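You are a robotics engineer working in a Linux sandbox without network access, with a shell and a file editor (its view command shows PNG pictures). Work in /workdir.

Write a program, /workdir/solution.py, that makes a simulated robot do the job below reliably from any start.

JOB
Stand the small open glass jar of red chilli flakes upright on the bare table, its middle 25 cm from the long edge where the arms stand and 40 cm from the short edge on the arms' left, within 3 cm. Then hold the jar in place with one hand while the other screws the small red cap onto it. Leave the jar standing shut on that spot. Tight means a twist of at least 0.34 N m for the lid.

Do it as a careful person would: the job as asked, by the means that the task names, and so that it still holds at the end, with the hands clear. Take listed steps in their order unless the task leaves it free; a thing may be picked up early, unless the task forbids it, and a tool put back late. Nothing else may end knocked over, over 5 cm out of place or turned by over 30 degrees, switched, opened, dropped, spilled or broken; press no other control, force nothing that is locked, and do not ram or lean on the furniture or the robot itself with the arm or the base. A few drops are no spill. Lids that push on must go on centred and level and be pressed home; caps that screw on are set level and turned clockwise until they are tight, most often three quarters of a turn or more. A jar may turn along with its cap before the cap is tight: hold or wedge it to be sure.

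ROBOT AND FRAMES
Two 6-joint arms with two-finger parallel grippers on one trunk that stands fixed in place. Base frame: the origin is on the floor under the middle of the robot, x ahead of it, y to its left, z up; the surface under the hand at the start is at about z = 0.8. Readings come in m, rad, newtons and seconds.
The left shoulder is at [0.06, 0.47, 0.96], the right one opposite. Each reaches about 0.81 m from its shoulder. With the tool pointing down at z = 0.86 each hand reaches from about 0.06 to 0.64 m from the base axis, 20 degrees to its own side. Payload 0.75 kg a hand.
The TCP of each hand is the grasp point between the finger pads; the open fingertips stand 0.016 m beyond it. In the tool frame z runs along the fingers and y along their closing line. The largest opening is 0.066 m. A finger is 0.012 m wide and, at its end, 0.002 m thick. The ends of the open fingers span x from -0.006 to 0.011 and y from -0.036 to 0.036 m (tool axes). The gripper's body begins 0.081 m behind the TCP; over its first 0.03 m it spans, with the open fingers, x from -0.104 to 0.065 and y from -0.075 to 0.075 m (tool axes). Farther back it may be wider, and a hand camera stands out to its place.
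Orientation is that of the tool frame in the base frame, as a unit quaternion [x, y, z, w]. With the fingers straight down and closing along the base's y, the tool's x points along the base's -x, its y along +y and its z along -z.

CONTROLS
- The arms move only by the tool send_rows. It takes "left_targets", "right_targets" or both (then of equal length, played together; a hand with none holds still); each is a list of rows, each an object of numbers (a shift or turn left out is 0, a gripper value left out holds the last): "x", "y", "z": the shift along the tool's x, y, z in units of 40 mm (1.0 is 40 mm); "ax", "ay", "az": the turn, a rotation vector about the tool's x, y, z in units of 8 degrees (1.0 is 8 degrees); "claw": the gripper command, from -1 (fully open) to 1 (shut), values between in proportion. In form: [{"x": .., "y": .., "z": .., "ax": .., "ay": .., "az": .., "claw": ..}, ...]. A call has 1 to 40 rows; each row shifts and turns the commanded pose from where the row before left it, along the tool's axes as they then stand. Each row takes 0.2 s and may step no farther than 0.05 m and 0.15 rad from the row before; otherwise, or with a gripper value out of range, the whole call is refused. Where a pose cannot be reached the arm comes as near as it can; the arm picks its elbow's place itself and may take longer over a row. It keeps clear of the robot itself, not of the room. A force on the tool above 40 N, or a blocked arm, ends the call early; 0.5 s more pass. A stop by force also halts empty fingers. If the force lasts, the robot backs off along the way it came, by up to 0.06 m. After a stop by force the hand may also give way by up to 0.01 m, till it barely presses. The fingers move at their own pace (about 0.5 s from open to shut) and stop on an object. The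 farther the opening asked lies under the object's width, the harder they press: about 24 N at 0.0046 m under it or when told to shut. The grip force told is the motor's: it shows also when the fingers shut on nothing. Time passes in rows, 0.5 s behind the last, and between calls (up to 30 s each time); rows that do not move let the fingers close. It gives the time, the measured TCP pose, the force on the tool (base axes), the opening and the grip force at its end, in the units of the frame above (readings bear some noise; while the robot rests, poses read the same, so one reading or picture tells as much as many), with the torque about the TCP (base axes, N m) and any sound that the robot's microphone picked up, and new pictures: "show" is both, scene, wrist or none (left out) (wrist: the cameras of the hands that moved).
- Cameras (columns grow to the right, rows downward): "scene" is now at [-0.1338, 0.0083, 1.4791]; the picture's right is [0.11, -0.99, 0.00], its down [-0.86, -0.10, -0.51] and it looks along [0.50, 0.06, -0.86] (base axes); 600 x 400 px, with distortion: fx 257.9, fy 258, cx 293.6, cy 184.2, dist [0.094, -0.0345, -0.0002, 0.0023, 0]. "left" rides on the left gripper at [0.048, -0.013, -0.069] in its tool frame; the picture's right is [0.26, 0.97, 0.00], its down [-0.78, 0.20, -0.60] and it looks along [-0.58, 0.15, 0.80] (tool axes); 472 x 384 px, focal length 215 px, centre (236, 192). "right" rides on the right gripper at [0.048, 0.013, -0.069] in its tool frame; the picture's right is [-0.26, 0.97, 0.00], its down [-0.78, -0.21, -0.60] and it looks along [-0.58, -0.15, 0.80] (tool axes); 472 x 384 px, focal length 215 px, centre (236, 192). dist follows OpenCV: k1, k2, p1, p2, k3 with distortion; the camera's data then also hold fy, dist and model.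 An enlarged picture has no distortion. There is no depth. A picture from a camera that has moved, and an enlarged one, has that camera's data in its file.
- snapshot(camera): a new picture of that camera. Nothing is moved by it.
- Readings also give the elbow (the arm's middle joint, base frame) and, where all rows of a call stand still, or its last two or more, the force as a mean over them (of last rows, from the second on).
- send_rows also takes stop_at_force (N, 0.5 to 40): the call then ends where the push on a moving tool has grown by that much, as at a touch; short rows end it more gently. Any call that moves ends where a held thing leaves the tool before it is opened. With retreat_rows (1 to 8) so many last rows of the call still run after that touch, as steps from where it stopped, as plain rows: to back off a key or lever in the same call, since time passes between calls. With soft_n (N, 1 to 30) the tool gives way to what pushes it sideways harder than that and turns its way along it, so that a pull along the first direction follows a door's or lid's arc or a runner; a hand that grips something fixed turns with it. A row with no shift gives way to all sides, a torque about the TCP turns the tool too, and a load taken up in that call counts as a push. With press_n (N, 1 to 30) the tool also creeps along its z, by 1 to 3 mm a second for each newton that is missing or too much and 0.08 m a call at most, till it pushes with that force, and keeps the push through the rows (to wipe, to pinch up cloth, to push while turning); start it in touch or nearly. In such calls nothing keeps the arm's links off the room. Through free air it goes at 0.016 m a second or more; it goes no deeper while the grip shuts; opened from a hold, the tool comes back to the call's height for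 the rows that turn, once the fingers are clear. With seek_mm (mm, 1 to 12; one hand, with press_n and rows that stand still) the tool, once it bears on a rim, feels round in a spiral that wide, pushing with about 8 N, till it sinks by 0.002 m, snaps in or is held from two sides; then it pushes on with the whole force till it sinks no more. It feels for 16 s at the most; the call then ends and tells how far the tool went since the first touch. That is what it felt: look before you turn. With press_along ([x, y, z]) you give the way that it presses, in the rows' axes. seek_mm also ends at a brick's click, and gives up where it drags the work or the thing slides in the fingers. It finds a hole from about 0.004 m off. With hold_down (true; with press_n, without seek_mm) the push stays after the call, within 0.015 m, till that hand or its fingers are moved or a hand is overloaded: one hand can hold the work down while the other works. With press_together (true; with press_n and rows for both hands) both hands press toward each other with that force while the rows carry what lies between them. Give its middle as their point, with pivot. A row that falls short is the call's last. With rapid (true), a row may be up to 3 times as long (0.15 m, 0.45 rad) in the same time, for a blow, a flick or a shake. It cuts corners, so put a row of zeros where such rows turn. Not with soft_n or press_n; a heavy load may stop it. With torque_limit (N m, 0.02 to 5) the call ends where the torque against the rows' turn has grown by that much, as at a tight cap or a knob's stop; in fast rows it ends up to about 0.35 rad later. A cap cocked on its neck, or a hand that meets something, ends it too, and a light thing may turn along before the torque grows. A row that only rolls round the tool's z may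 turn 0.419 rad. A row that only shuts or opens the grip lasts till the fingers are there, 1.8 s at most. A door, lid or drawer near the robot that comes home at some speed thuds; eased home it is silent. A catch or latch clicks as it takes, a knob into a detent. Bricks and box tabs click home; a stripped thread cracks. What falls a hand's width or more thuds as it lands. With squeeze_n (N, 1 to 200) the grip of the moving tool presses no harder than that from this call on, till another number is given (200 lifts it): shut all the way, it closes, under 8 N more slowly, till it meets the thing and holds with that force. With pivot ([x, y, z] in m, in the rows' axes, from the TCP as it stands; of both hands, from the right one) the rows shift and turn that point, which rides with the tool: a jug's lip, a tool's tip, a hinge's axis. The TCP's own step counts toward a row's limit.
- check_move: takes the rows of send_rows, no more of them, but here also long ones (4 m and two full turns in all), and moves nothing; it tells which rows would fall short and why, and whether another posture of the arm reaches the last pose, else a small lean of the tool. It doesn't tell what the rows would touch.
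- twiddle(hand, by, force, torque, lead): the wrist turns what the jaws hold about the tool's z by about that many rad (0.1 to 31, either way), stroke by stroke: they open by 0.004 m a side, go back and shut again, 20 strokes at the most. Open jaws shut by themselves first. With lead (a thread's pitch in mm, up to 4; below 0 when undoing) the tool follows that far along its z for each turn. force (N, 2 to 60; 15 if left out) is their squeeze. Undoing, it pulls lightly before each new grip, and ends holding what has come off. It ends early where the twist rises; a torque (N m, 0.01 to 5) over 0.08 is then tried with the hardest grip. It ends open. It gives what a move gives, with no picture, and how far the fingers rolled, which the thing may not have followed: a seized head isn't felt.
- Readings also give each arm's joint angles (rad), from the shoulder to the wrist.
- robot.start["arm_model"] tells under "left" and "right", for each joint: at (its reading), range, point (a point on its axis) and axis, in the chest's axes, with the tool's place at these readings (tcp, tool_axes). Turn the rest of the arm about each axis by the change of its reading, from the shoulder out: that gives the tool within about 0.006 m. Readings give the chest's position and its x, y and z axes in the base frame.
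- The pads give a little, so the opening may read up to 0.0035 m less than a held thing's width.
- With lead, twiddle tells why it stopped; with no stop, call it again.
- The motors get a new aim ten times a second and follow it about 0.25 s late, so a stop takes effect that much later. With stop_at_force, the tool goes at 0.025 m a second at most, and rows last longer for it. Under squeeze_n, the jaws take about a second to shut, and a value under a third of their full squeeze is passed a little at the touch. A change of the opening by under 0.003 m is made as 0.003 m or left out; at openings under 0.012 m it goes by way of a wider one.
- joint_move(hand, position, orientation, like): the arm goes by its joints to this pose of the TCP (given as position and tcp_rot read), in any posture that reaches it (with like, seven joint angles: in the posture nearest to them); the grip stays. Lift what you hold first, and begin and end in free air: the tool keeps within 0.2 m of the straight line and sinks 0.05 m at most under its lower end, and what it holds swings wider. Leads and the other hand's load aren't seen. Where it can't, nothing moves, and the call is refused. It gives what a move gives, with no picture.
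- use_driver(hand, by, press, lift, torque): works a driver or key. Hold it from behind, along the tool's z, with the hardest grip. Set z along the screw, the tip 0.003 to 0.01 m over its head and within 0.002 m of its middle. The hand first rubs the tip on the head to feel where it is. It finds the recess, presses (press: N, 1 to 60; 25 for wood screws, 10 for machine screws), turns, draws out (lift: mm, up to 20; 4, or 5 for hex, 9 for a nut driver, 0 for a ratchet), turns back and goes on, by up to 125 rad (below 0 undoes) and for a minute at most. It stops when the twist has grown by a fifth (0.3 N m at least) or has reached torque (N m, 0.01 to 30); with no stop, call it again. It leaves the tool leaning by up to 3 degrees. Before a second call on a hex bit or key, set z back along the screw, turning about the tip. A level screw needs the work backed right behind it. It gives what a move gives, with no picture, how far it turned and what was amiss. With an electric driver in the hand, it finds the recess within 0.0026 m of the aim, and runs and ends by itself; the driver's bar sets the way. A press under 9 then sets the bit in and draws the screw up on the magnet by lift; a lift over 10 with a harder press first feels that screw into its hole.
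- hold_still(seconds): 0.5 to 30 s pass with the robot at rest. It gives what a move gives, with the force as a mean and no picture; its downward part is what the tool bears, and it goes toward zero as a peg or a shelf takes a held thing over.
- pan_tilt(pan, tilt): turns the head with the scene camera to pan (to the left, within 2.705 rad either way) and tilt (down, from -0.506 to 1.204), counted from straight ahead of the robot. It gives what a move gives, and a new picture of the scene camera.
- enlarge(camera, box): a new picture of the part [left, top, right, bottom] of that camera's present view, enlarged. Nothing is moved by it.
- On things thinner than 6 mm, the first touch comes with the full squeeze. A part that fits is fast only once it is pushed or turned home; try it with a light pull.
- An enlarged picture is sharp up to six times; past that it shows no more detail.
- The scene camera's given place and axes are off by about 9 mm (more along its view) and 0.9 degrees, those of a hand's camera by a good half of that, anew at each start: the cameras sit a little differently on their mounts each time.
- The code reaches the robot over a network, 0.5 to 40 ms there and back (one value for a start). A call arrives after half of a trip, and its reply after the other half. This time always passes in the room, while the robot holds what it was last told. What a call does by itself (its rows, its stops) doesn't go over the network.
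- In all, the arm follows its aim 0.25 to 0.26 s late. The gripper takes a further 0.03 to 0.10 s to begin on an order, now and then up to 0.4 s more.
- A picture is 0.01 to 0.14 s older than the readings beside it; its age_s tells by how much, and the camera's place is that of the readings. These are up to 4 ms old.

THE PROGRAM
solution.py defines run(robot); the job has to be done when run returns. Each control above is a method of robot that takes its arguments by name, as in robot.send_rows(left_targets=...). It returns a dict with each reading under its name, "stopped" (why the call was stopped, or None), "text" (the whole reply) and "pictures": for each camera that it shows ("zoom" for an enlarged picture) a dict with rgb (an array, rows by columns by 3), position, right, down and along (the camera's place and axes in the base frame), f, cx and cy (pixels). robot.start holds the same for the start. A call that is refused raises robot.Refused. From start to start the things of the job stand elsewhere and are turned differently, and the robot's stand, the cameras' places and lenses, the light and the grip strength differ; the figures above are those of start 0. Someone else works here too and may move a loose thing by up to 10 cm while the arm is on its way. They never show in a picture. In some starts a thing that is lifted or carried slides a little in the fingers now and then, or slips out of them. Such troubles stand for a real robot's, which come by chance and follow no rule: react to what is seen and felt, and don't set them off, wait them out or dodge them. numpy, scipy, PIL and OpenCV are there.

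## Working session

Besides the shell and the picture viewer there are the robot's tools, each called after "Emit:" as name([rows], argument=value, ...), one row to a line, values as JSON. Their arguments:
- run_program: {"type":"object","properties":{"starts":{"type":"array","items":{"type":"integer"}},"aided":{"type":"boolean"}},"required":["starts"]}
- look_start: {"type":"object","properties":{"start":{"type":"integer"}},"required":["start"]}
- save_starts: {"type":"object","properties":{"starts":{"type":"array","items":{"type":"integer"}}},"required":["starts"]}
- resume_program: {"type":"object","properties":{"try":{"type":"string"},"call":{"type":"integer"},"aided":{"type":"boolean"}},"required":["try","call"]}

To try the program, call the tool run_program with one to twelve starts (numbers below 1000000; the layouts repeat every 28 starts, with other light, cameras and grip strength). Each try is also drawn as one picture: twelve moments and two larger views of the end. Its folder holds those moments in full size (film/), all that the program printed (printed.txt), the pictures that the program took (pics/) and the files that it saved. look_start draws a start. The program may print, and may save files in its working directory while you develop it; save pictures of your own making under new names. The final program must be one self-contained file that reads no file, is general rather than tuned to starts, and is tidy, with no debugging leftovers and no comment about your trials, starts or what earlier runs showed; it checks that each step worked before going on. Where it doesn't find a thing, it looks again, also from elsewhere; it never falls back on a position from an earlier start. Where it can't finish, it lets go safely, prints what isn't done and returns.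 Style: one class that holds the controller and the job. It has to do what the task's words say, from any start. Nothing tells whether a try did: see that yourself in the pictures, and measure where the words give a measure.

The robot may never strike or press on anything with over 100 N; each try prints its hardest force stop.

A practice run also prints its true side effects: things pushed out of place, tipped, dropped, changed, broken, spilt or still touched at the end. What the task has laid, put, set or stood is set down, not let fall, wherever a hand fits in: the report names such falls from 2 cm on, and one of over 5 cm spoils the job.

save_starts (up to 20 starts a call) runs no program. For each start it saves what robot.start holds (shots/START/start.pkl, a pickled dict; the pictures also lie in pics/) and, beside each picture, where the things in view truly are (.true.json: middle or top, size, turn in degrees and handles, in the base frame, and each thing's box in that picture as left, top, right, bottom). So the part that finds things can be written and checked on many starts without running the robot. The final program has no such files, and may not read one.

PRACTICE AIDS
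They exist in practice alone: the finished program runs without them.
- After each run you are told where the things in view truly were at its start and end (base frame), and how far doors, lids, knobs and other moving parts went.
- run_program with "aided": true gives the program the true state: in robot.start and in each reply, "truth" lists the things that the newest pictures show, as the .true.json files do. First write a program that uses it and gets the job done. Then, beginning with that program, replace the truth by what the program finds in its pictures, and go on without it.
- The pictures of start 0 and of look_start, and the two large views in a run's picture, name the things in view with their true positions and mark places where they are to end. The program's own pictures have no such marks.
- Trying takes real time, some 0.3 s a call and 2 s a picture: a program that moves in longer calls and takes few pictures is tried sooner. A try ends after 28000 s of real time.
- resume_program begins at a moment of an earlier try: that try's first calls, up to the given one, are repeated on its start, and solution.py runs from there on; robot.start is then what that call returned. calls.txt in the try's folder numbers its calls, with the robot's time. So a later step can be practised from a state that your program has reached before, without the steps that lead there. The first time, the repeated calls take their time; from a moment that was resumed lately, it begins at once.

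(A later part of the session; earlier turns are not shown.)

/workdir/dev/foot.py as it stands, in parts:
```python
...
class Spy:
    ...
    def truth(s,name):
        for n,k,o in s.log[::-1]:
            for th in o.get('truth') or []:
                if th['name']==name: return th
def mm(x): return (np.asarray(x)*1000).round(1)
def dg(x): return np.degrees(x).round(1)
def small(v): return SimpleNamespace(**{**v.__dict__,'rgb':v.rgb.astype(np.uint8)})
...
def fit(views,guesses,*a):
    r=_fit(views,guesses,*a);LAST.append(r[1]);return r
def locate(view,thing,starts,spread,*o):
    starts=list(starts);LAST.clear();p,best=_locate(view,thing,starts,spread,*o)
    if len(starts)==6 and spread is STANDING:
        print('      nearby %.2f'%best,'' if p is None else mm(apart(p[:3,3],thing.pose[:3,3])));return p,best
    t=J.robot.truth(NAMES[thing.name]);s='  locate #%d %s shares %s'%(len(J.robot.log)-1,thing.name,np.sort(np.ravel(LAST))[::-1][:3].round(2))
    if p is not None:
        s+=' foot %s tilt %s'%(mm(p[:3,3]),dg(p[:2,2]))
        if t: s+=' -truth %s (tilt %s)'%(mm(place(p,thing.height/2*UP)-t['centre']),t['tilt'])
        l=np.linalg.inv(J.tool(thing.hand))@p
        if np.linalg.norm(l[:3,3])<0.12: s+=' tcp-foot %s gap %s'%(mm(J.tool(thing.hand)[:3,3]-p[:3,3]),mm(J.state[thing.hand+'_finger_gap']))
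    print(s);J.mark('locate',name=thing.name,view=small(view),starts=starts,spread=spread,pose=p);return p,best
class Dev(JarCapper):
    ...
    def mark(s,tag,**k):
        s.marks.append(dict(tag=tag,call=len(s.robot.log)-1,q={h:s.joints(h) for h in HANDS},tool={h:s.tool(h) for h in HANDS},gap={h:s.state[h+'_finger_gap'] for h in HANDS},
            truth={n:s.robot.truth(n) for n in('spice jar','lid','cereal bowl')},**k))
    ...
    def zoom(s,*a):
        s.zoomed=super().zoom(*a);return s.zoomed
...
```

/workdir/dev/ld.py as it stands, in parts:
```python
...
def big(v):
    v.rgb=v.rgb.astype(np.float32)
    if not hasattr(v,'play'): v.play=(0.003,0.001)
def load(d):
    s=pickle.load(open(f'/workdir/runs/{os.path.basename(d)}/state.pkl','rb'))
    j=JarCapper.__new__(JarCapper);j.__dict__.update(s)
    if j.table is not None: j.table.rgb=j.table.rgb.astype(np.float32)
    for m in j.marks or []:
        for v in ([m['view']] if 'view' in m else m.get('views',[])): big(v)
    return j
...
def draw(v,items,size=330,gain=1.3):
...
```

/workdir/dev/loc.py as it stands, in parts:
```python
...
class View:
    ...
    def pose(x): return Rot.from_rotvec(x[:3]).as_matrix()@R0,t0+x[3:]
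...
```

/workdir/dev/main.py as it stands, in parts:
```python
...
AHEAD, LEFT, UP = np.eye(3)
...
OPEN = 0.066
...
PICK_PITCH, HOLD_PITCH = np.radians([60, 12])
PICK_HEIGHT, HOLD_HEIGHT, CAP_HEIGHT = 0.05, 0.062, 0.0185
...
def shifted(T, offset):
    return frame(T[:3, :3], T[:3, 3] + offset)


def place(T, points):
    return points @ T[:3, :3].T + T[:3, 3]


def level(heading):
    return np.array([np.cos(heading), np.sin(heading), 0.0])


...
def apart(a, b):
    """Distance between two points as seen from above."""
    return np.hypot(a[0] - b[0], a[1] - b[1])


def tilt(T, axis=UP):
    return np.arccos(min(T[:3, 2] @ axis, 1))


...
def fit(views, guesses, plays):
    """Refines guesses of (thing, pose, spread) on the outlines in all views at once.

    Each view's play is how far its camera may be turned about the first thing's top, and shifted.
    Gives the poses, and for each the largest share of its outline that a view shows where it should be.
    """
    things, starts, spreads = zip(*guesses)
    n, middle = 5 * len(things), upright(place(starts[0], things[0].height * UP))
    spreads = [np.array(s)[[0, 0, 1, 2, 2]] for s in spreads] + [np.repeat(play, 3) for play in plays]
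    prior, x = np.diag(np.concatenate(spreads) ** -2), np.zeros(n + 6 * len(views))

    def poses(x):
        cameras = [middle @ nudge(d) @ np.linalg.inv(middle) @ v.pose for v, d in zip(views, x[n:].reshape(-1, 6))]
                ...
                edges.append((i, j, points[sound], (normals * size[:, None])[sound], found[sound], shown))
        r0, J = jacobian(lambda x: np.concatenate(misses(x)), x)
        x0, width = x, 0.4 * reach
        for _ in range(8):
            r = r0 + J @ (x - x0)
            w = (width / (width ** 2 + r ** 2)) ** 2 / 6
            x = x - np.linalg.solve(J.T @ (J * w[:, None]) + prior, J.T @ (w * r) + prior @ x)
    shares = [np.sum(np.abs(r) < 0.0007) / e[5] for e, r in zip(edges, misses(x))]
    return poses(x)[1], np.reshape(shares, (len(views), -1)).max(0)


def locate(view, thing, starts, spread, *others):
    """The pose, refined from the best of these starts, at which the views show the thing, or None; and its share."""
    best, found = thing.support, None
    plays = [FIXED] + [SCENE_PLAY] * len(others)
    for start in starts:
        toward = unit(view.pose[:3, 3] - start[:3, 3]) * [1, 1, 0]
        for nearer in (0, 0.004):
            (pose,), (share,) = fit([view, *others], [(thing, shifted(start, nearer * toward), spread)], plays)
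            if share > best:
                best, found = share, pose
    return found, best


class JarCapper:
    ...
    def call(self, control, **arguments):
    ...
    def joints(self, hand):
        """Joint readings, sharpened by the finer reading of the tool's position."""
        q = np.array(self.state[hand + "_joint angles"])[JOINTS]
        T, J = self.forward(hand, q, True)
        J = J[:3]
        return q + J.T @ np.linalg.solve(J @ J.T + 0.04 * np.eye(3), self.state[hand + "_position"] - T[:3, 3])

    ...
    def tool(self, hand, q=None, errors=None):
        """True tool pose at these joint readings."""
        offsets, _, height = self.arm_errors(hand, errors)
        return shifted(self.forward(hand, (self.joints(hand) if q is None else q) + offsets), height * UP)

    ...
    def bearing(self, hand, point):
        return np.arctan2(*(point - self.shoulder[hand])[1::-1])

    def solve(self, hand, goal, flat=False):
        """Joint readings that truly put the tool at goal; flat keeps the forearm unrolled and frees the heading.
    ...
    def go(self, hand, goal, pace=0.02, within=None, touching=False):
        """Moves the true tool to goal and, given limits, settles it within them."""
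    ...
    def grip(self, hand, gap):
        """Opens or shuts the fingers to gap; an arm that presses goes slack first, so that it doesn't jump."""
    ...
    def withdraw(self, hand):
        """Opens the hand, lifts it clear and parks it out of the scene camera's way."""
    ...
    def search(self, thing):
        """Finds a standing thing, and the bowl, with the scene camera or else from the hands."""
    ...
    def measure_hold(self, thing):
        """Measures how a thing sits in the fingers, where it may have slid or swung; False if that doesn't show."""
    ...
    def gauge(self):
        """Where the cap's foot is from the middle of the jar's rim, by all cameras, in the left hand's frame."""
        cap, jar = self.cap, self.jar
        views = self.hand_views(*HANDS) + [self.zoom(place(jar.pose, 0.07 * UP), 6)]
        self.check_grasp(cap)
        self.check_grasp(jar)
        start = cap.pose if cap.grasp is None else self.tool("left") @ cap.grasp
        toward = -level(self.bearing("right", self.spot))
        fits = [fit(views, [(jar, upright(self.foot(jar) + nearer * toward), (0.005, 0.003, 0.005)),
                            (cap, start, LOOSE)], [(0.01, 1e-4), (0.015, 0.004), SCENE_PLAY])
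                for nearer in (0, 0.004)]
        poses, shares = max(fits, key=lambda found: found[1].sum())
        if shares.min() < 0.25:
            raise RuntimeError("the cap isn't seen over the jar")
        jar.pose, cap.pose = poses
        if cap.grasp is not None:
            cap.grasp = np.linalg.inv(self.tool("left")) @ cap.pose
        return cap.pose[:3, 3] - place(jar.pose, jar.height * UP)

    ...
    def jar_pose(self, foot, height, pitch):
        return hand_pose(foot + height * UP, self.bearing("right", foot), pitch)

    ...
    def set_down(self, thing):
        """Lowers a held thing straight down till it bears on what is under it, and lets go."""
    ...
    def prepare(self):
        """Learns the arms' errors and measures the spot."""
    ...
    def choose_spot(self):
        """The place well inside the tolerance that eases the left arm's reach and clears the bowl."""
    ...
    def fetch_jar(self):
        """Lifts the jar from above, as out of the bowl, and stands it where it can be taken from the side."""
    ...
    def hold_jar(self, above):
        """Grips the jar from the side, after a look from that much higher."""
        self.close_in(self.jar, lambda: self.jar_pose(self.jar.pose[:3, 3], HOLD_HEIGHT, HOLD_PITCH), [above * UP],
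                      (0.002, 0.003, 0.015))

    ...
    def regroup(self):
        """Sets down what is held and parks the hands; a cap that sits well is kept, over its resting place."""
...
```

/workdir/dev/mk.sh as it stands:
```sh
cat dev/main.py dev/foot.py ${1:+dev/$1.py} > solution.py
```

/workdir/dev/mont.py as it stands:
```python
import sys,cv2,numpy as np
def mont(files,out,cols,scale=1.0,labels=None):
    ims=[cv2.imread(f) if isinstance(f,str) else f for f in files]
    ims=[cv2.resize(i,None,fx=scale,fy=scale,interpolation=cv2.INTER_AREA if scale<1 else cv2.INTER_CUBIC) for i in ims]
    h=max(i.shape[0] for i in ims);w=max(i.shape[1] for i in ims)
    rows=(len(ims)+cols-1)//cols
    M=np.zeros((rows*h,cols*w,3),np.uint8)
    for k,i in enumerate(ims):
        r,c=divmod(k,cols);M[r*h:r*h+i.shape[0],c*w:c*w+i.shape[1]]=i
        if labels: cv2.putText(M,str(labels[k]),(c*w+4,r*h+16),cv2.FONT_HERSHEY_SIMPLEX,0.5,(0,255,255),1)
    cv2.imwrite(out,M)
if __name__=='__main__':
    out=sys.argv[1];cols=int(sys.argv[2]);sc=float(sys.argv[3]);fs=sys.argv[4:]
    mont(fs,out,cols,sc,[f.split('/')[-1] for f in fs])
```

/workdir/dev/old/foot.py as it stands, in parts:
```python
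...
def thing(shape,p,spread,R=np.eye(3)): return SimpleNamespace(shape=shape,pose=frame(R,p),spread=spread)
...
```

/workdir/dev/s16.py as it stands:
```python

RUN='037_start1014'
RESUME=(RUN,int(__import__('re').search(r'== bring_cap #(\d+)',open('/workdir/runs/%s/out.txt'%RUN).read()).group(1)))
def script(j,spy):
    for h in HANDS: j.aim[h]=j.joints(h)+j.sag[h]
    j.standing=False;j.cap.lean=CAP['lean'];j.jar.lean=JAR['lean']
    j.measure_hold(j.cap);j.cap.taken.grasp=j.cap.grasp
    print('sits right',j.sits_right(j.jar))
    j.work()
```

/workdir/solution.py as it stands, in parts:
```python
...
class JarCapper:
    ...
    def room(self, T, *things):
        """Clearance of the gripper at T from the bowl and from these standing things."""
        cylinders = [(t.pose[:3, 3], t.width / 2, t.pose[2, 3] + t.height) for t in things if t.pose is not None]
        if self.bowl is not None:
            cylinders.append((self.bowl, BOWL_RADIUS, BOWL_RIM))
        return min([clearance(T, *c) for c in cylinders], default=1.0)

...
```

```bash
cd /workdir; head -24 runs/040_start1014/out.txt | cut -c1-190; grep -A12 "^Setback" runs/040_start1014/out.txt | cut -c1-190; sed -i 's/037_start1014/037_start1018/g' dev/s16.py; sh dev/mk.sh s16
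```

```text
  locate #1 cap shares [0.98 0.98 0.98] foot [448.2 372.  824.5] tilt [-1.   0.4] -truth [-5.   1.   0.5] (tilt 1) tcp-foot [-0.7 -0.3 17.1] gap 37.2
  locate #3 jar shares [0.4 0.4 0.4] foot [453.8  65.4 804.6] tilt [ 8.3 11.4] -truth [-5.9 -1.7  1.1] (tilt 14) tcp-foot [  9.8  13.  102.2] gap 32.5
sits right False
== regroup #3 t 121.0
== set_down jar #3 t 121.0
    drive #4 r send at [457.   67.8 905.5] miss [-1.7 -1.2 -1.8] 0.5 F [4.6, 5.8, 13.1]  rMz -0.07 gap 32.5 el 1.55 t 127.3
  locate #6 jar shares [0.49 0.49 0.49] foot [452.1  66.6 811.4] tilt [4.  5.8] -truth [-7.4 -0.4  9. ] (tilt 7) tcp-foot [ 4.8  1.1 94.1] gap 32.5
    drive #7 r send at [460.5  72.  904.9] miss [ -3.2  -3.5 -13.1] 1.9 F [-5.4, -8.0, 18.1]  rMz 0.06 gap 32.5 el 1.52 t 133.9
  locate #9 jar shares [0.49 0.49 0.49] foot [452.3  62.8 803.1] tilt [7.4 8.8] -truth [-6.3 -3.6  0.1] (tilt 11) tcp-foot [  8.6   9.4 101.7] gap 32.3
  locate #12 cap shares [0.98 0.98 0.98] foot [448.7 372.  825.7] tilt [-1.6  0.2] -truth [-5.5  1.  -0.4] (tilt 1) tcp-foot [-0.8 -0.3 17.1] gap 37.2
    drive #13 r send at [458.9  74.4 925.7] miss [ 2.4 -1.5 19.3] 2.1 F [11.4, 13.1, -10.6]  rMz -0.03 gap 66.0 el 1.53 t 144.0
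    drive #14 r send at [434.   33.2 994.2] miss [-2.5 -0.5  5.8] 0.9 F [10.3, 11.8, -6.5]  rMz 0.03 gap 66.0 el 1.76 t 145.6
    drive #15 r join at [ 324.  -440.2 1153.6] miss [  6.   -1.7 -13.6] 3.9 F [1.9, 2.0, -8.6]  rMz -0.06 gap 66.0 el 1.58 t 149.0
== search jar #16 t 149.8
  locate #18 jar shares [0.16 0.15 0.15]
  locate #19 jar shares [0.87 0.87 0.86] foot [455.6  67.9 802.4] tilt [0. 0.] -truth [-4.4  0.9  2.4] (tilt 0)
== stand_jar #19 t 149.8
== search jar #19 t 149.8
  locate #21 jar shares [0.16 0.16 0.14]
  locate #22 jar shares [0.86 0.86 0.86] foot [455.5  67.9 802.5] tilt [0. 0.] -truth [-4.5  0.9  2.5] (tilt 0)
== choose_spot #22 t 149.8
  spot [500.1 140.3 800. ] bowl [ 0.438 -0.252  0.8  ] room 102.4
    drive #23 r join at [ 431.5   34.5 1015.3] miss [ 0.8  1.9 -2.5] 0.7 F [1.8, 1.3, 6.4]  rMz 0.03 gap 66.0 el 1.70 t 154.1
    drive #24 r send at [454.4  68.5 942.9] miss [ 1.1 -0.6 -3.4] 0.7 F [-9.6, -11.1, 4.0]  rMz -0.07 gap 66.0 el 1.55 t 155.7
Setback: the jar has slid in the fingers.
== regroup #33 t 167.1
== set_down jar #33 t 167.1
    drive #34 r send at [456.3  66.3 894.6] miss [ 0.5 -0.2  2.1] 0.2 F [-5.7, -8.2, 6.3]  rMz 0.06 gap 30.0 el 1.55 t 173.8
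  locate #36 jar shares [0.55 0.55 0.55] foot [461.4  74.5 798.7] tilt [-1.7 -1.6] -truth [-1.2  7.1 -2.3] (tilt 3) tcp-foot [-5.1 -8.1 96. ] gap 30.0
  locate #39 cap shares [0.97 0.97 0.97] foot [449.  371.7 826.7] tilt [-1.9  0.3] -truth [-5.3  0.7 -0.3] (tilt 1) tcp-foot [-0.9 -0.3 17.1] gap 37.2
    drive #40 r send at [456.6  67.  949.5] miss [-0.2 -0.3 -4.5] 0.5 F [3.5, 2.5, -9.6]  rMz 0.04 gap 66.0 el 1.54 t 183.5
    drive #41 r send at [ 426.9   26.3 1006.3] miss [-0.2  0.3 -6.3] 0.7 F [9.5, 12.2, -6.1]  rMz -0.04 gap 66.0 el 1.76 t 184.8
    drive #42 r join at [ 327.1 -442.1 1146.8] miss [ 2.9  0.3 -6.8] 1.8 F [2.4, 0.7, -9.2]  rMz -0.07 gap 66.0 el 1.58 t 188.0
== search jar #43 t 188.7
  locate #45 jar shares [0.16 0.15 0.15]
  locate #46 jar shares [0.86 0.86 0.86] foot [458.8  68.3 802.8] tilt [0. 0.] -truth [-4.2  1.3  2.8] (tilt 0)
== stand_jar #46 t 188.7
```

Emit:
resume_program(try="036_start1018", call=86, aided=true)

```text
start 1018: the program ran to its end; ended at 289 s after 137 calls; force stops 1, the hardest at 40 N; side effects: none; picture: runs/041_start1018/film.png
truly, at the start (base frame, m): spice jar middle [0.44, -0.236, 0.858], turned -90.0 degrees; plank table top [0.82, -0.39, 0.8], turned -90.0 degrees; lid middle [0.4, 0.07, 0.809], turned -90.0 degrees; cereal bowl middle [0.44, -0.236, 0.834], turned -90.0 degrees
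truly, at the end (base frame, m): spice jar middle [0.494, 0.135, 0.85], turned -60.0 degrees; cereal bowl middle [0.44, -0.236, 0.834], turned -90.0 degrees; kitchen scale tare button middle [0.574, 0.34, 0.819], slid to -0.0 (shut 0.0, open 0.002); lid middle [0.494, 0.135, 0.895], turned 0.0 degrees
truly, parts that move: kitchen scale tare button slides from 0 (shut) to 2 (open) mm: -0 at the start, -0 to -0 on the way, -0 at the end
The jar stands shut on its spot.
```

```bash
cd /workdir; head -14 runs/041_start1018/out.txt | cut -c1-190
```

```text
  locate #1 cap shares [1. 1. 1.] foot [454.5 374.  827.7] tilt [-2.6  0.1] -truth [-2.9  3.   0.7] (tilt 3) tcp-foot [-0.4 -0.  20.5] gap 37.7
  locate #3 jar shares [0.43 0.43 0.42] foot [465.   69.5 801.2] tilt [-0.7  0.9] -truth [3.4 6.3 0.2] (tilt 2) tcp-foot [  2.7   6.3 108.6] gap 27.9
sits right False
== regroup #3 t 125.6
== set_down jar #3 t 125.6
    drive #4 r send at [469.5  77.5 909.2] miss [-0.2  1.  -2.9] 0.6 F [-12.6, -17.6, 5.6]  rMz 0.10 gap 27.9 el 1.46 t 131.3
  locate #6 jar shares [0.41 0.41 0.41] foot [463.2  66.  801.1] tilt [0.5 2.1] -truth [1.6 2.9 0. ] (tilt 2) tcp-foot [  6.5  11.7 108.2] gap 27.9
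  locate #9 cap shares [1. 1. 1.] foot [454.2 374.3 827.9] tilt [-3.1 -0. ] -truth [-3.3  2.3  0.9] (tilt 3) tcp-foot [-0.4 -0.1 20.5] gap 37.7
    drive #10 r send at [471.5  76.5 942.7] miss [-0.3  0.8  2.3] 0.2 F [-2.4, -1.8, -9.1]  rMz -0.08 gap 65.9 el 1.46 t 141.4
    drive #11 r send at [ 442.4   37.4 1000.6] miss [-1.3 -0.1 -0.6] 0.5 F [12.1, 14.8, -7.0]  rMz -0.03 gap 65.9 el 1.68 t 142.8
    drive #12 r join at [ 323.1 -438.  1150.5] miss [  6.9  -3.7 -10.5] 2.9 F [4.5, 1.2, -3.8]  rMz -0.02 gap 65.9 el 1.57 t 146.0
== search jar #13 t 146.7
  locate #15 jar shares [0.18 0.18 0.17] foot [429.7 354.8 800.2] tilt [0. 0.] -truth [-33.3 291.8   0.2] (tilt 0)
  locate #16 jar shares [0.81 0.81 0.77] foot [462.2  64.2 801.4] tilt [0. 0.] -truth [-0.8  1.2  1.4] (tilt 0)
```

```bash
cd /workdir; grep -n -B12 -A5 "^   !#" runs/041_start1018/out.txt | cut -c1-200; ls runs/040_start1014/pics | head -20 | tr '\n' ' '
```

```text
112-    drive #110 l send at [497.2 137.6 904.6] miss [-0.1 -0.2 -3.3] 0.5 F [-25.9, 20.0, 0.3] tw 0.15 rMz -0.15 gap 37.9 el 0.74 t 257.2
113-    drive #111 l send at [497.2 137.7 904.5] miss [-0.3  0.1 -3.3] 0.9 F [-21.9, 16.3, 0.8] tw 0.17 rMz -0.13 gap 37.9 el 0.74 t 258.0
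114-== regrip_cap #111 t 258.0
115-    drive #114 l send at [497.7 137.3 905.6] miss [-0.8  0.8 -0.1] 0.3 F [-2.9, 3.1, 0.2] tw 0.00 rMz 0.03 gap 47.9 el 0.74 t 263.0
116-  gauge #116 off [  0.1   0.3 -14.8] tilts [0.1 0.1] [0.6 1.2] [0.47 0.76] free | truth [  1.   0. -14.] 1 1 yaw -60.0 10.0
117-== shut cap #116 t 263.7
118-    drive #118 l send at [496.9 137.  905.8] miss [-0.5  0.3 -3.2] 1.1 F [-9.4, 5.7, 3.6] tw 0.29 rMz -0.27 gap 38.2 el 0.74 t 265.8
119-    drive #119 l send at [497.  137.1 905.8] miss [-0.4  0.1 -3.3] 1.5 F [-21.9, 17.7, 1.1] tw 0.42 rMz -0.33 gap 38.2 el 0.74 t 266.5
120-    drive #120 l send at [497.5 137.  905.7] miss [-0.8  0.3 -3.2] 1.6 F [0.4, -2.2, 9.5] tw 0.49 rMz -0.34 gap 38.2 el 0.73 t 267.2
121-  gauge #122 off [  0.4   0.  -14.6] tilts [0.1 0.1] [1.6 1.2] [0.52 0.79] held | truth [  1.   0. -14.] 1 1 yaw -60.0 0.0
122-== regroup #122 t 268.0
123-    drive #125 l send at [498.8 136.3 945.4] miss [-1.3  0.6 -0.4] 0.3 F [-27.9, 21.9, -8.5] tw 0.05 rMz -0.04 gap 65.9 el 0.56 t 271.7
124:   !#126 send_rows stopped in row 3 (left hand): the force on the tool passed its limit at 40 N (the readings are from after the stop); the commanded pose is now the measured one
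125-    drive #126 l send at [489.4 143.2 950.7] miss [-31.6  24.1  49.3] 1.3 F [-27.5, 21.5, -9.3] tw -0.02 rMz -0.01 gap 65.9 el 0.63 t 272.9
126-    drive #127 l send at [ 457.8  168.4 1005.7] miss [-0.  -1.1 -5.7] 1.3 F [24.8, -20.2, 8.8] tw -0.01 rMz 0.01 gap 65.9 el 0.91 t 274.4
127-    drive #128 l send at [ 324.8  443.6 1147.5] miss [ 5.2 -1.7 -7.5] 2.1 F [13.2, -2.1, 9.3] tw 0.05 rMz -0.05 gap 65.9 el 1.58 t 278.6
128-    drive #131 r send at [494.5 135.7 955.1] miss [ -0.4  -0.5 -10.1] 1.0 F [18.7, 21.5, -7.4]  rMz 0.00 gap 65.9 el 1.06 t 283.2
129-    drive #132 r send at [ 464.2   95.2 1009.6] miss [ 0.8 -0.6 -9.6] 1.1 F [13.4, 20.0, -3.9]  rMz -0.04 gap 65.9 el 1.35 t 284.5
102_right.json 102_right.png 103_left.json 103_left.png 104_right.json 104_right.png 105_zoom.json 105_zoom.png 108_right.json 108_right.png 109_zoom.json 109_zoom.png 111_right.json 111_right.png 113_zoom.json 113_zoom.png 116_left.json 116_left.png 123_zoom.json 123_zoom.png 
```

```bash
cd /workdir; python3 - <<'EOF'
p='dev/main.py'
s=open(p).read()
def rep(a,b):
    global s
    assert s.count(a)==1,a
    s=s.replace(a,b)
rep('''    Gives the poses, and for each the largest share of its outline that a view shows where it should be.''','''    Gives the poses, and for each view the share of each thing's outline that it shows where it should be.''')
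rep("np.reshape(shares, (len(views), -1)).max(0)","np.reshape(shares, (len(views), -1))")
rep('''            (pose,), (share,) = fit([view, *others], [(thing, shifted(start, nearer * toward), spread)], plays)
            if share > best:
                best, found = share, pose''','''            (pose,), shares = fit([view, *others], [(thing, shifted(start, nearer * toward), spread)], plays)
            if shares.mean() > best:
                best, found = shares.mean(), pose''')
rep('''        poses, shares = max(fits, key=lambda found: found[1].sum())
        if shares.min() < 0.25:''','''        poses, shares = max(fits, key=lambda found: found[1].max(0).sum())
        if shares.max(0).min() < 0.25:''')
open(p,'w').write(s)
p='dev/foot.py'
s=open(p).read()
rep("LAST.append(r[1])","LAST.append(r[1].max(0) if len(guesses)>1 else r[1].mean(0))")
rep("J.mark('locate',name=thing.name,view=small(view),","J.mark('locate',name=thing.name,view=small(view),others=[small(v) for v in o],")
open(p,'w').write(s)
EOF
cat > dev/s17.py <<'EOF'

def script(j,spy):
    rng=np.random.default_rng(int(abs(spy.start['left_position'][0]*1e4+spy.start['right_position'][1]*1e7)))
    jar=j.jar
    j.regroup();j.prepare();j.search(jar);j.choose_spot();j.fetch_jar()
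    for k in range(6):
        j.hold_jar(0.016)
        tk=jar.taken;g=jar.grasp;j.grip('right',OPEN)
        h=rng.uniform(0.088,0.104);d=[0.01,0.02,0.025,0.03,0.03,0.035][k]
        foot=jar.pose[:3,3];way=level(j.bearing('right',foot))
        j.go('right',j.jar_pose(foot+rng.uniform(0,0.008)*way,h,HOLD_PITCH),0.008,(0.002,0.002,0.02))
        j.call('send_rows',right_targets=[{'claw':1.0},{},{},{},{},{},{},{}],squeeze_n=3)
        j.go('right',shifted(j.tool('right'),d*way-d*d/2/h*UP),0.005,touching=True)
        j.call('send_rows',right_targets=[{'claw':1.0},{},{},{}],squeeze_n=200)
        j.pressing['right']=False
        jar.grasp=g;jar.taken=tk
        n=len(spy.log);j.measure_hold(jar);t0=spy.truth('spice jar');est=dg(tilt(jar.pose));dz=mm(place(jar.pose,0.05*UP)[2]-t0['centre'][2]);gap=j.state['right_finger_gap']
        j.set_down(jar);t1=spy.truth('spice jar');F=max(o['right_wrist_force'][2] for _,_,o in spy.log[n:] if 'right_wrist_force' in o);c=len(spy.log)-n
        j.go('right',j.jar_pose(jar.pose[:3,3],HOLD_HEIGHT+0.04,HOLD_PITCH));j.zoom(jar.pose[:3,3]+0.05*UP,6);t2=spy.truth('spice jar')
        print('Setback[h%.0f d%.0f gap %.0f: lean %d est %.0f dz %.0f -> %d at z %.0f, F %.0f, %d calls -> %d]'%(h*1e3,d*1e3,gap*1e3,t0['tilt'],est,dz,t1['tilt'],t1['centre'][2]*1e3-850,F,c,t2['tilt']))
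        if t2['tilt']>5: return
        j.withdraw('right');j.search(jar)
        beside=j.jar_pose(jar.pose[:3,3],HOLD_HEIGHT,HOLD_PITCH)
        j.go("right", shifted(beside, 0.14 * UP - 0.04 * beside[:3, 2]), 0.03)
        j.go("right", shifted(beside, 0.075 * UP), within=(0.003, 0.01, 0.03))
EOF
sh dev/mk.sh s17; python3 -c "import ast;ast.parse(open('solution.py').read())"
```

```text
(no output)
```

Emit:
run_program(starts=[1005,1006,1018,1021], aided=true)

```text
start 1005: the program ran to its end; ended at 408 s after 251 calls; force stops 0; side effects: none; picture: runs/042_start1005/film.png
truly, at the start (base frame, m): spice jar middle [0.39, -0.258, 0.858], turned -90.0 degrees; plank table top [0.77, -0.39, 0.8], turned -90.0 degrees; lid middle [0.35, 0.07, 0.809], turned -90.0 degrees; cereal bowl middle [0.39, -0.258, 0.834], turned -90.0 degrees
truly, at the end (base frame, m): spice jar middle [0.515, 0.218, 0.85], turned -67.0 degrees; kitchen scale tare button middle [0.524, 0.34, 0.819], slid to -0.0 (shut 0.0, open 0.002); lid middle [0.35, 0.07, 0.809], turned -90.0 degrees; kitchen scale middle [0.61, 0.395, 0.809], turned -90.0 degrees
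truly, parts that move: kitchen scale tare button slides from 0 (shut) to 2 (open) mm: -0 at the start, -0 to -0 on the way, -0 at the end
EXC RuntimeError('joint_move was refused: it found no way there; nothing moved')
Setback[h103 d10 gap 31: lean 1 est 1 dz 0 -> 0 at z 0, F 6, 7 calls -> 0] Setback[h101 d20 gap 29: lean 1 est 1 dz 0 -> 0 at z 0, F 6, 7 calls -> 0] Setback[h92 d25 gap 30: lean 2 est 2 dz 0 -> 0 at z 0, F 6, 7 calls -> 0] Setback[h96 d30 gap 30: lean 3 est 3 dz -1 -> 0 at z 0, F 5, 7 calls -> 0] Setback[h103 d30 gap 29: lean 2 est 0 dz 3 -> 1 at z 0, F 8, 13 calls -> 0] Setback[h96 d35 gap 31: lean 9 est 9 dz 1 -> 1 at z 0, F 4, 16 calls -> 0]

start 1006: the program ran to its end; ended at 390 s after 244 calls; force stops 0; side effects: none; picture: runs/042_start1006/film.png
truly, at the start (base frame, m): spice jar middle [0.44, -0.291, 0.858], turned -90.0 degrees; plank table top [0.82, -0.39, 0.8], turned -90.0 degrees; lid middle [0.4, 0.07, 0.809], turned -90.0 degrees; cereal bowl middle [0.44, -0.291, 0.834], turned -90.0 degrees
truly, at the end (base frame, m): spice jar middle [0.509, 0.137, 0.85], turned -64.0 degrees; lid middle [0.4, 0.07, 0.809], turned -90.0 degrees; kitchen scale tare button middle [0.574, 0.34, 0.819], slid to -0.0 (shut 0.0, open 0.002); kitchen scale middle [0.66, 0.395, 0.809], turned -90.0 degrees
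truly, parts that move: kitchen scale tare button slides from 0 (shut) to 2 (open) mm: -0 at the start, -0 to -0 on the way, -0 at the end
EXC RuntimeError('the jar slipped out of the fingers')
Setback[h90 d10 gap 29: lean 2 est 1 dz -1 -> 0 at z 0, F 4, 16 calls -> 0] Setback[h98 d20 gap 30: lean 1 est 2 dz -0 -> 0 at z 0, F 5, 7 calls -> 0] Setback[h90 d25 gap 30: lean 2 est 2 dz -1 -> 0 at z 0, F 4, 16 calls -> 0] Setback[h102 d30 gap 30: lean 2 est 3 dz -0 -> 0 at z 0, F 5, 7 calls -> 0] Setback[h101 d30 gap 30: lean 8 est 8 dz -2 -> 20 at z 2, F 4, 7 calls -> 1]

start 1018: the program ran to its end; ended at 205 s after 132 calls; force stops 0; side effects: spice chilli is still touched; picture: runs/042_start1018/film.png
truly, at the start (base frame, m): spice jar middle [0.44, -0.236, 0.858], turned -90.0 degrees; plank table top [0.82, -0.39, 0.8], turned -90.0 degrees; lid middle [0.4, 0.07, 0.809], turned -90.0 degrees; cereal bowl middle [0.44, -0.236, 0.834], turned -90.0 degrees
truly, at the end (base frame, m): spice jar middle [0.487, 0.087, 0.851], turned -65.0 degrees; lid middle [0.4, 0.07, 0.809], turned -90.0 degrees; kitchen scale tare button middle [0.574, 0.34, 0.819], slid to -0.0 (shut 0.0, open 0.002); cereal bowl middle [0.44, -0.236, 0.834], turned -90.0 degrees; kitchen scale middle [0.66, 0.395, 0.809], turned -90.0 degrees; onion piece middle [0.708, -0.259, 0.82], turned 47.0 degrees
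truly, parts that move: kitchen scale tare button slides from 0 (shut) to 2 (open) mm: -0 at the start, -0 to -0 on the way, -0 at the end
EXC RuntimeError('the jar slipped out of the fingers')
Setback[h104 d10 gap 31: lean 1 est 2 dz 2 -> 0 at z 0, F 6, 7 calls -> 0] Setback[h90 d20 gap 30: lean 1 est 2 dz 1 -> 0 at z 0, F 2, 7 calls -> 0]

start 1021: the program ran to its end; ended at 71 s after 43 calls; force stops 0; side effects: spice chilli is still touched; picture: runs/042_start1021/film.png
truly, at the start (base frame, m): spice jar middle [0.39, -0.239, 0.858], turned -90.0 degrees; lid middle [0.35, 0.02, 0.809], turned -90.0 degrees; cereal bowl middle [0.39, -0.239, 0.834], turned -90.0 degrees
truly, at the end (base frame, m): spice jar middle [0.386, -0.241, 0.869], turned -92.0 degrees; cereal bowl middle [0.39, -0.239, 0.834], turned -90.0 degrees; onion piece middle [0.63, -0.336, 0.82], turned -145.0 degrees; lid middle [0.35, 0.02, 0.809], turned -90.0 degrees; onion piece middle [0.64, -0.331, 0.82], turned 49.0 degrees; onion piece middle [0.648, -0.354, 0.822], turned -90.0 degrees; onion piece middle [0.646, -0.358, 0.822], turned -90.0 degrees; onion piece middle [0.653, -0.35, 0.822], turned -90.0 degrees; onion piece middle [0.658, -0.347, 0.822], turned -90.0 degrees; onion piece middle [0.657, -0.373, 0.827], turned -90.0 degrees; onion piece middle [0.656, -0.376, 0.831], turned -90.0 degrees; onion piece middle [0.656, -0.376, 0.82], turned -90.0 degrees; onion piece middle [0.66, -0.392, 0.822], turned -90.0 degrees; onion piece middle [0.671, -0.375, 0.829], turned -89.0 degrees; onion piece middle [0.665, -0.387, 0.83], turned -87.0 degrees; onion piece middle [0.681, -0.363, 0.83], turned -89.0 degrees
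truly, parts that move: kitchen scale tare button slides from 0 (shut) to 2 (open) mm: -0 at the start, -0 to -0 on the way, -0 at the end
EXC RuntimeError('the jar has slid in the fingers')
```

```bash
cd /workdir; grep -B9 -A1 "Setback\[h101 d30" runs/042_start1006/out.txt | cut -c1-190; echo; grep -B4 "^Traceback" runs/042_start1006/out.txt runs/042_start1018/out.txt | cut -c1-210; cd dev; python3 - <<'EOF'
from ld import *
j=load('042_start1006');M=[m for m in j.marks if m['tag']=='locate' and m.get('others')]
ims=[];lab=[]
for m in M[-2:]:
    for v in [m['view']]+m['others']: big(v);ims.append(draw(v,[(jar,m['pose'])]));lab.append(m['call'])
for r in ('042_start1006','042_start1018'):
    for k in ('right',):
        f=sorted(glob.glob('/workdir/runs/%s/pics/*_%s.png'%(r,k)))[-1];ims.append(cv2.resize(cv2.imread(f),(330,330)));lab.append(r)
mont(ims,'o.png',3,1,lab)
EOF
```

```text
    drive #206 r join at [526.  153.6 891. ] miss [ 0.8 -0.1 10.3] 0.9 F [-2.2, -2.0, -6.3]  rMz -0.02 gap 66.1 el 0.74 t 326.7
    drive #207 r join at [526.  153.9 896.5] miss [ 0.8 -0.4  4.8] 0.3 F [17.7, 31.3, -8.2]  rMz -0.04 gap 66.1 el 0.74 t 327.4
    drive #208 r send at [527.2 153.4 902.2] miss [-0.4  0.1 -0.9] 0.4 F [20.5, 24.2, -9.1]  rMz 0.03 gap 66.1 el 0.74 t 328.2
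    drive #210 r send at [ 529.8  159.6 1018.1] miss [ 0.3 -0.8  0.8] 0.7 F [-16.3, -25.2, 3.8]  rMz 0.03 gap 30.5 el 0.58 t 336.9
  locate #213 jar shares [0.39 0.37 0.31] foot [533.3 172.1 914.5] tilt [-2.6 -7.8] -truth [-2.  -1.7 -2. ] (tilt 8) tcp-foot [ -3.5 -11.7 104.4] gap 30.0
== set_down jar #213 t 338.9
    drive #214 r join at [532.4 162.1 907.1] miss [-1.8  2.5  9.3] 0.8 F [19.4, 22.5, -10.6]  rMz -0.02 gap 29.7 el 0.59 t 345.3
  locate #216 jar shares [0.37 0.36 0.35] foot [504.4 127.8 808.9] tilt [15.  17.7] -truth [-1.5 -4.7 -0.4] (tilt 19) tcp-foot [27.8 34.2 98. ] gap 29.7
    drive #219 r join at [504.2 128.4 902.9] miss [ 0.2 -0.5 -0.9] 0.4 F [15.7, 21.2, -7.5]  rMz 0.03 gap 65.8 el 1.07 t 354.2
Setback[h101 d30 gap 30: lean 8 est 8 dz -2 -> 20 at z 2, F 4, 7 calls -> 1]
    drive #221 r send at [503.1 128.5 945.3] miss [ 1.2 -0.1 -0.3] 0.1 F [-0.1, 0.5, -8.9]  rMz 0.00 gap 65.8 el 1.06 t 355.8

runs/042_start1006/out.txt-    drive #239 r send at [510.7 139.6 887.7] miss [-0.5 -0.2  0.6] 0.5 F [0.8, 1.6, -7.1]  rMz -0.04 gap 66.1 el 0.95 t 378.8
runs/042_start1006/out.txt-   !#241 send_rows stopped in row 3 (right hand): the held thing left the tool; the commanded pose is now the measured one
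runs/042_start1006/out.txt-    drive #241 r send at [517.4 148.3 919.4] miss [15.  19.7 21.5] 3.8 F [9.4, 13.6, -0.6]  rMz 0.05 gap 20.7 el 0.87 t 385.1
runs/042_start1006/out.txt-    drive #242 r send at [532.5 168.2 966.5] miss [ -0.2  -0.2 -25.6] 2.0 F [-20.0, -26.8, 2.4]  rMz -0.04 gap 0.0 el 0.58 t 387.8
runs/042_start1006/out.txt:Traceback (most recent call last):
--
runs/042_start1018/out.txt-    drive #127 r send at [475.5  81.  894.2] miss [ 0.3  0.4 -0.9] 0.3 F [-0.4, -0.7, -9.8]  rMz -0.04 gap 65.9 el 1.42 t 195.1
runs/042_start1018/out.txt-   !#129 send_rows stopped in row 7 (right hand): the held thing left the tool; the commanded pose is now the measured one
runs/042_start1018/out.txt-    drive #129 r send at [490.8 104.2 914.4] miss [  0.   -2.8 -20.4] 2.0 F [5.2, 6.8, 0.3]  rMz -0.05 gap 20.2 el 1.26 t 202.0
runs/042_start1018/out.txt-    drive #130 r send at [491.4 104.1 915.5] miss [ -0.6  -2.7 -21.5] 2.0 F [1.3, 2.6, 2.9]  rMz 0.04 gap 0.0 el 1.26 t 203.2
runs/042_start1018/out.txt:Traceback (most recent call last):
```

View /workdir/dev/o.png

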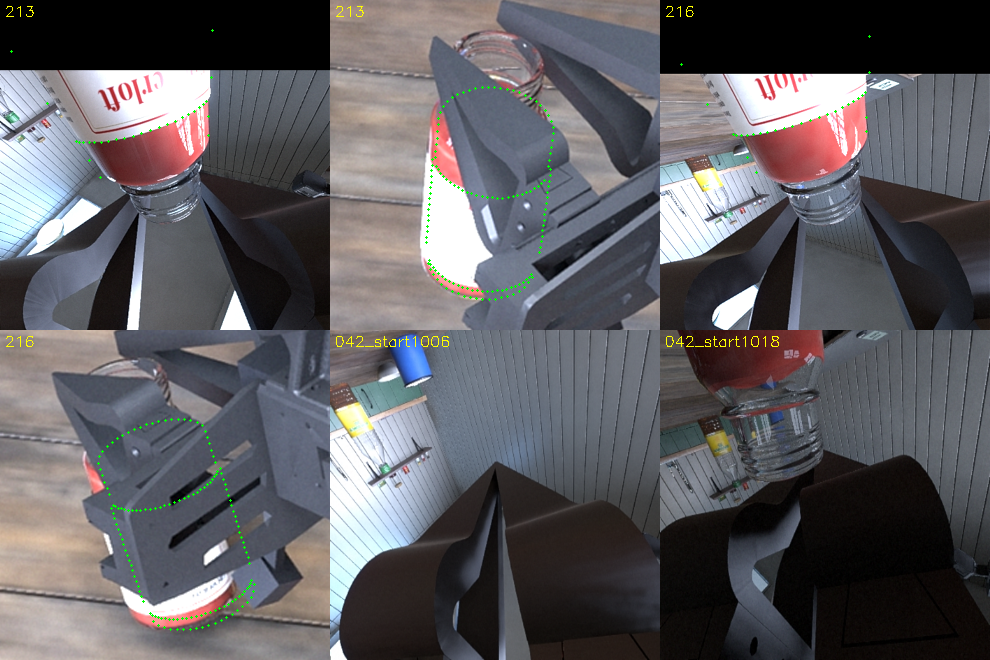

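```bash
cd /workdir/dev; python3 - <<'EOF'
from ld import *
j=load('042_start1006');L=pickle.load(open('/workdir/runs/042_start1006/log.pkl','rb'))
j.state=L[209][2];T=j.tool('right');print(mm(T[:3,3]),apart(T[:3,3],j.shoulder['right']),j.joints('right'))
way=level(j.bearing('right',T[:3,3]))
for d in np.arange(-0.04,0.05,0.01):
    q=j.solve('right',shifted(T,d*way),True);S=j.tool('right',q)
    print('%.3f'%(apart(T[:3,3],j.shoulder['right'])+d),mm(S[:3,3]-T[:3,3]-d*way),'pitch',dg(np.arcsin(-S[2,2])),q)
EOF
```

```text
[526.6 153.7 904.6] 0.7790924769854317 [ 0.9623  1.1332  0.7436  0.033  -0.1201 -0.164 ]
0.739 [-0.  0. -0.] pitch 11.74 [ 0.9659  0.9514  1.1144  0.     -0.3093 -0.1255]
0.749 [-0. -0.  0.] pitch 11.74 [ 0.965   0.9895  1.0366  0.     -0.2695 -0.127 ]
0.759 [-0. -0. -0.] pitch 11.74 [ 0.964   1.0313  0.9513  0.     -0.2258 -0.1286]
0.769 [-0. -0.  0.] pitch 11.74 [ 0.9628  1.0783  0.8555  0.     -0.1768 -0.1302]
0.779 [0. 0. 0.] pitch 11.74 [ 0.9615  1.1332  0.7437  0.     -0.1198 -0.1318]
0.789 [0.3 0.4 8.3] pitch 11.14 [ 0.96    1.1917  0.6035  0.     -0.0484 -0.1333]
0.799 [-3.1 -4.1 36.6] pitch 4.95 [ 0.9618  1.1917  0.58    0.     -0.1332 -0.1315]
0.809 [-14.6 -19.  114.7] pitch -17.76 [ 0.9704  1.1917  0.58    0.     -0.5309 -0.1264]
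0.819 [-31.  -40.4 152.9] pitch -29.73 [ 0.9749  1.1917  0.58    0.     -0.7408 -0.1231]
```

```bash
cd /workdir; cat > dev/s17.py <<'EOF'

def script(j,spy):
    rng=np.random.default_rng(int(abs(spy.start['left_position'][0]*1e4+spy.start['right_position'][1]*1e7)))
    jar=j.jar
    j.regroup();j.prepare()
    for lean in (-10,12,-15,16,-12,20):
      try:
        j.regroup();j.search(jar);j.choose_spot()
        beside=j.jar_pose(jar.pose[:3,3],HOLD_HEIGHT,HOLD_PITCH)
        if j.room(beside)<0 or apart(jar.pose[:3,3],j.bowl)<0.05: j.fetch_jar()
        else:
            j.go("right", shifted(beside, 0.14 * UP - 0.04 * beside[:3, 2]), 0.03)
            j.go("right", shifted(beside, 0.075 * UP), within=(0.003, 0.01, 0.03))
        j.hold_jar(0.016)
        tk=jar.taken;g=jar.grasp;j.grip('right',OPEN)
        h=rng.uniform(0.086,0.098);th=np.radians(lean)
        foot=jar.pose[:3,3];way=level(j.bearing('right',foot));off=rng.uniform(0,0.006)*way
        j.go('right',j.jar_pose(foot+off,h,HOLD_PITCH),0.008)
        j.go('right',j.jar_pose(foot+off,h,HOLD_PITCH-th),0.008,(0.002,0.002,0.02))
        j.grip('right',0)
        j.go('right',j.jar_pose(foot+off,h+0.012,HOLD_PITCH-th),0.008)
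        j.go('right',j.jar_pose(foot+off+(h*np.sin(th)+0.005)*way,h*np.cos(th)+0.02*abs(np.sin(th))+0.003,HOLD_PITCH),0.008,(0.003,0.003,0.02))
        jar.grasp=g;jar.taken=tk
        n=len(spy.log);j.measure_hold(jar);t0=spy.truth('spice jar');est=dg(tilt(jar.pose));dz=mm(place(jar.pose,0.05*UP)[2]-t0['centre'][2]);gap=j.state['right_finger_gap']
        j.set_down(jar);t1=spy.truth('spice jar');F=max(o['right_wrist_force'][2] for _,_,o in spy.log[n:] if 'right_wrist_force' in o);c=len(spy.log)-n
        j.withdraw('right');j.zoom(jar.pose[:3,3]+0.05*UP,6);t2=spy.truth('spice jar')
        print('Setback[%d h%.0f gap %.0f: lean %d est %.0f dz %.0f -> %d at z %.0f, F %.0f, %d calls -> %d]'%(lean,h*1e3,gap*1e3,t0['tilt'],est,dz,t1['tilt'],t1['centre'][2]*1e3-850,F,c,t2['tilt']))
        if t2['tilt']>5: return
      except RuntimeError as e: print('Setback',e)
EOF
sh dev/mk.sh s17; python3 -c "import ast;ast.parse(open('solution.py').read())"
```

```text
(no output)
```

Emit:
run_program(starts=[1005,1006,1018,1008], aided=true)

```text
start 1005: the program ran to its end; ended at 351 s after 229 calls; force stops 0; side effects: none; picture: runs/043_start1005/film.png
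truly, at the start (base frame, m): spice jar middle [0.39, -0.258, 0.858], turned -90.0 degrees; plank table top [0.77, -0.39, 0.8], turned -90.0 degrees; lid middle [0.35, 0.07, 0.809], turned -90.0 degrees; cereal bowl middle [0.39, -0.258, 0.834], turned -90.0 degrees
truly, at the end (base frame, m): spice jar middle [0.432, 0.101, 0.85], turned -60.0 degrees; plank table top [0.77, -0.39, 0.8], turned -90.0 degrees; cereal bowl middle [0.39, -0.258, 0.834], turned -90.0 degrees; kitchen scale tare button middle [0.524, 0.34, 0.819], slid to -0.0 (shut 0.0, open 0.002)
truly, parts that move: kitchen scale tare button slides from 0 (shut) to 2 (open) mm: -0 at the start, -0 to -0 on the way, -0 at the end
Setback[-10 h97 gap 31: lean 10 est 10 dz -0 -> 0 at z 0, F 6, 7 calls -> 0] Setback[12 h96 gap 29: lean 12 est 11 dz -0 -> 0 at z 0, F 4, 7 calls -> 0] Setback[-15 h89 gap 30: lean 16 est 16 dz -0 -> 0 at z 0, F 5, 7 calls -> 0] Setback[16 h92 gap 31: lean 16 est 15 dz 1 -> 1 at z 0, F 4, 7 calls -> 0] Setback[-12 h97 gap 30: lean 12 est 12 dz -2 -> 0 at z 0, F 4, 7 calls -> 0] Setback[20 h92 gap 30: lean 21 est 18 dz 0 -> 1 at z 0, F 4, 7 calls -> 0]

start 1006: the program ran to its end; ended at 344 s after 225 calls; force stops 0; side effects: none; picture: runs/043_start1006/film.png
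truly, at the start (base frame, m): spice jar middle [0.44, -0.291, 0.858], turned -90.0 degrees; plank table top [0.82, -0.39, 0.8], turned -90.0 degrees; lid middle [0.4, 0.07, 0.809], turned -90.0 degrees; cereal bowl middle [0.44, -0.291, 0.834], turned -90.0 degrees
truly, at the end (base frame, m): spice jar middle [0.457, 0.074, 0.85], turned -64.0 degrees; plank table top [0.82, -0.39, 0.8], turned -90.0 degrees; cereal bowl middle [0.44, -0.291, 0.834], turned -90.0 degrees; kitchen scale tare button middle [0.574, 0.34, 0.819], slid to -0.0 (shut 0.0, open 0.002)
truly, parts that move: kitchen scale tare button slides from 0 (shut) to 2 (open) mm: -0 at the start, -0 to -0 on the way, -0 at the end
Setback[-10 h87 gap 29: lean 10 est 10 dz -1 -> 0 at z 0, F 6, 7 calls -> 0] Setback[12 h94 gap 29: lean 12 est 12 dz -0 -> 1 at z 0, F 4, 7 calls -> 0] Setback[-15 h87 gap 30: lean 17 est 18 dz -0 -> 1 at z 0, F 6, 7 calls -> 0] Setback[16 h97 gap 30: lean 16 est 14 dz 0 -> 0 at z 0, F 5, 7 calls -> 0] Setback[-12 h96 gap 31: lean 12 est 14 dz 0 -> 0 at z 0, F 4, 7 calls -> 0] Setback[20 h86 gap 34: lean 22 est 24 dz -0 -> 3 at z 1, F 4, 7 calls -> 0]

start 1018: the program ran to its end; ended at 350 s after 238 calls; force stops 0; side effects: none; picture: runs/043_start1018/film.png
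truly, at the start (base frame, m): spice jar middle [0.44, -0.236, 0.858], turned -90.0 degrees; plank table top [0.82, -0.39, 0.8], turned -90.0 degrees; lid middle [0.4, 0.07, 0.809], turned -90.0 degrees; cereal bowl middle [0.44, -0.236, 0.834], turned -90.0 degrees
truly, at the end (base frame, m): spice jar middle [0.472, 0.067, 0.85], turned -75.0 degrees; cereal bowl middle [0.44, -0.236, 0.834], turned -90.0 degrees; kitchen scale tare button middle [0.574, 0.34, 0.819], slid to -0.0 (shut 0.0, open 0.002)
truly, parts that move: kitchen scale tare button slides from 0 (shut) to 2 (open) mm: -0 at the start, -0 to -0 on the way, -0 at the end
Setback[-10 h98 gap 31: lean 10 est 10 dz 0 -> 0 at z 0, F 4, 7 calls -> 0] Setback[12 h88 gap 30: lean 11 est 11 dz 1 -> 0 at z 0, F 6, 7 calls -> 0] Setback[-15 h89 gap 31: lean 15 est 16 dz 1 -> 0 at z 0, F 5, 7 calls -> 0] Setback[16 h94 gap 29: lean 14 est 13 dz 1 -> 0 at z 0, F 4, 7 calls -> 0] Setback[-12 h96 gap 31: lean 13 est 12 dz 0 -> 1 at z 0, F 4, 7 calls -> 0] Setback[20 h87 gap 30: lean 20 est 16 dz 2 -> 1 at z 0, F 6, 7 calls -> 0]

start 1008: the program ran to its end; ended at 342 s after 230 calls; force stops 0; side effects: none; picture: runs/043_start1008/film.png
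truly, at the start (base frame, m): spice jar middle [0.39, -0.19, 0.858], turned -90.0 degrees; plank table top [0.77, -0.39, 0.8], turned -90.0 degrees; lid middle [0.35, 0.07, 0.809], turned -90.0 degrees; cereal bowl middle [0.39, -0.19, 0.834], turned -90.0 degrees
truly, at the end (base frame, m): spice jar middle [0.437, 0.111, 0.85], turned -64.0 degrees; plank table top [0.77, -0.39, 0.8], turned -90.0 degrees; kitchen scale tare button middle [0.524, 0.34, 0.819], slid to -0.0 (shut 0.0, open 0.002); cereal bowl middle [0.39, -0.19, 0.834], turned -90.0 degrees
truly, parts that move: kitchen scale tare button slides from 0 (shut) to 2 (open) mm: -0 at the start, -0 to -0 on the way, -0 at the end
Setback[-10 h90 gap 31: lean 10 est 14 dz 1 -> 0 at z 0, F 4, 7 calls -> 0] Setback[12 h96 gap 30: lean 12 est 11 dz 1 -> 0 at z 0, F 4, 7 calls -> 0] Setback[-15 h89 gap 31: lean 16 est 16 dz 0 -> 0 at z 0, F 4, 7 calls -> 0] Setback[16 h90 gap 30: lean 8 est 9 dz 0 -> 0 at z 0, F 4, 7 calls -> 0] Setback[-12 h91 gap 30: lean 13 est 13 dz -1 -> 1 at z 0, F 3, 7 calls -> 0] Setback[20 h97 gap 29: lean 22 est 21 dz 0 -> 3 at z 1, F 4, 7 calls -> 0]
```

```bash
cd /workdir; sh dev/mk.sh
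```

```text
(no output)
```

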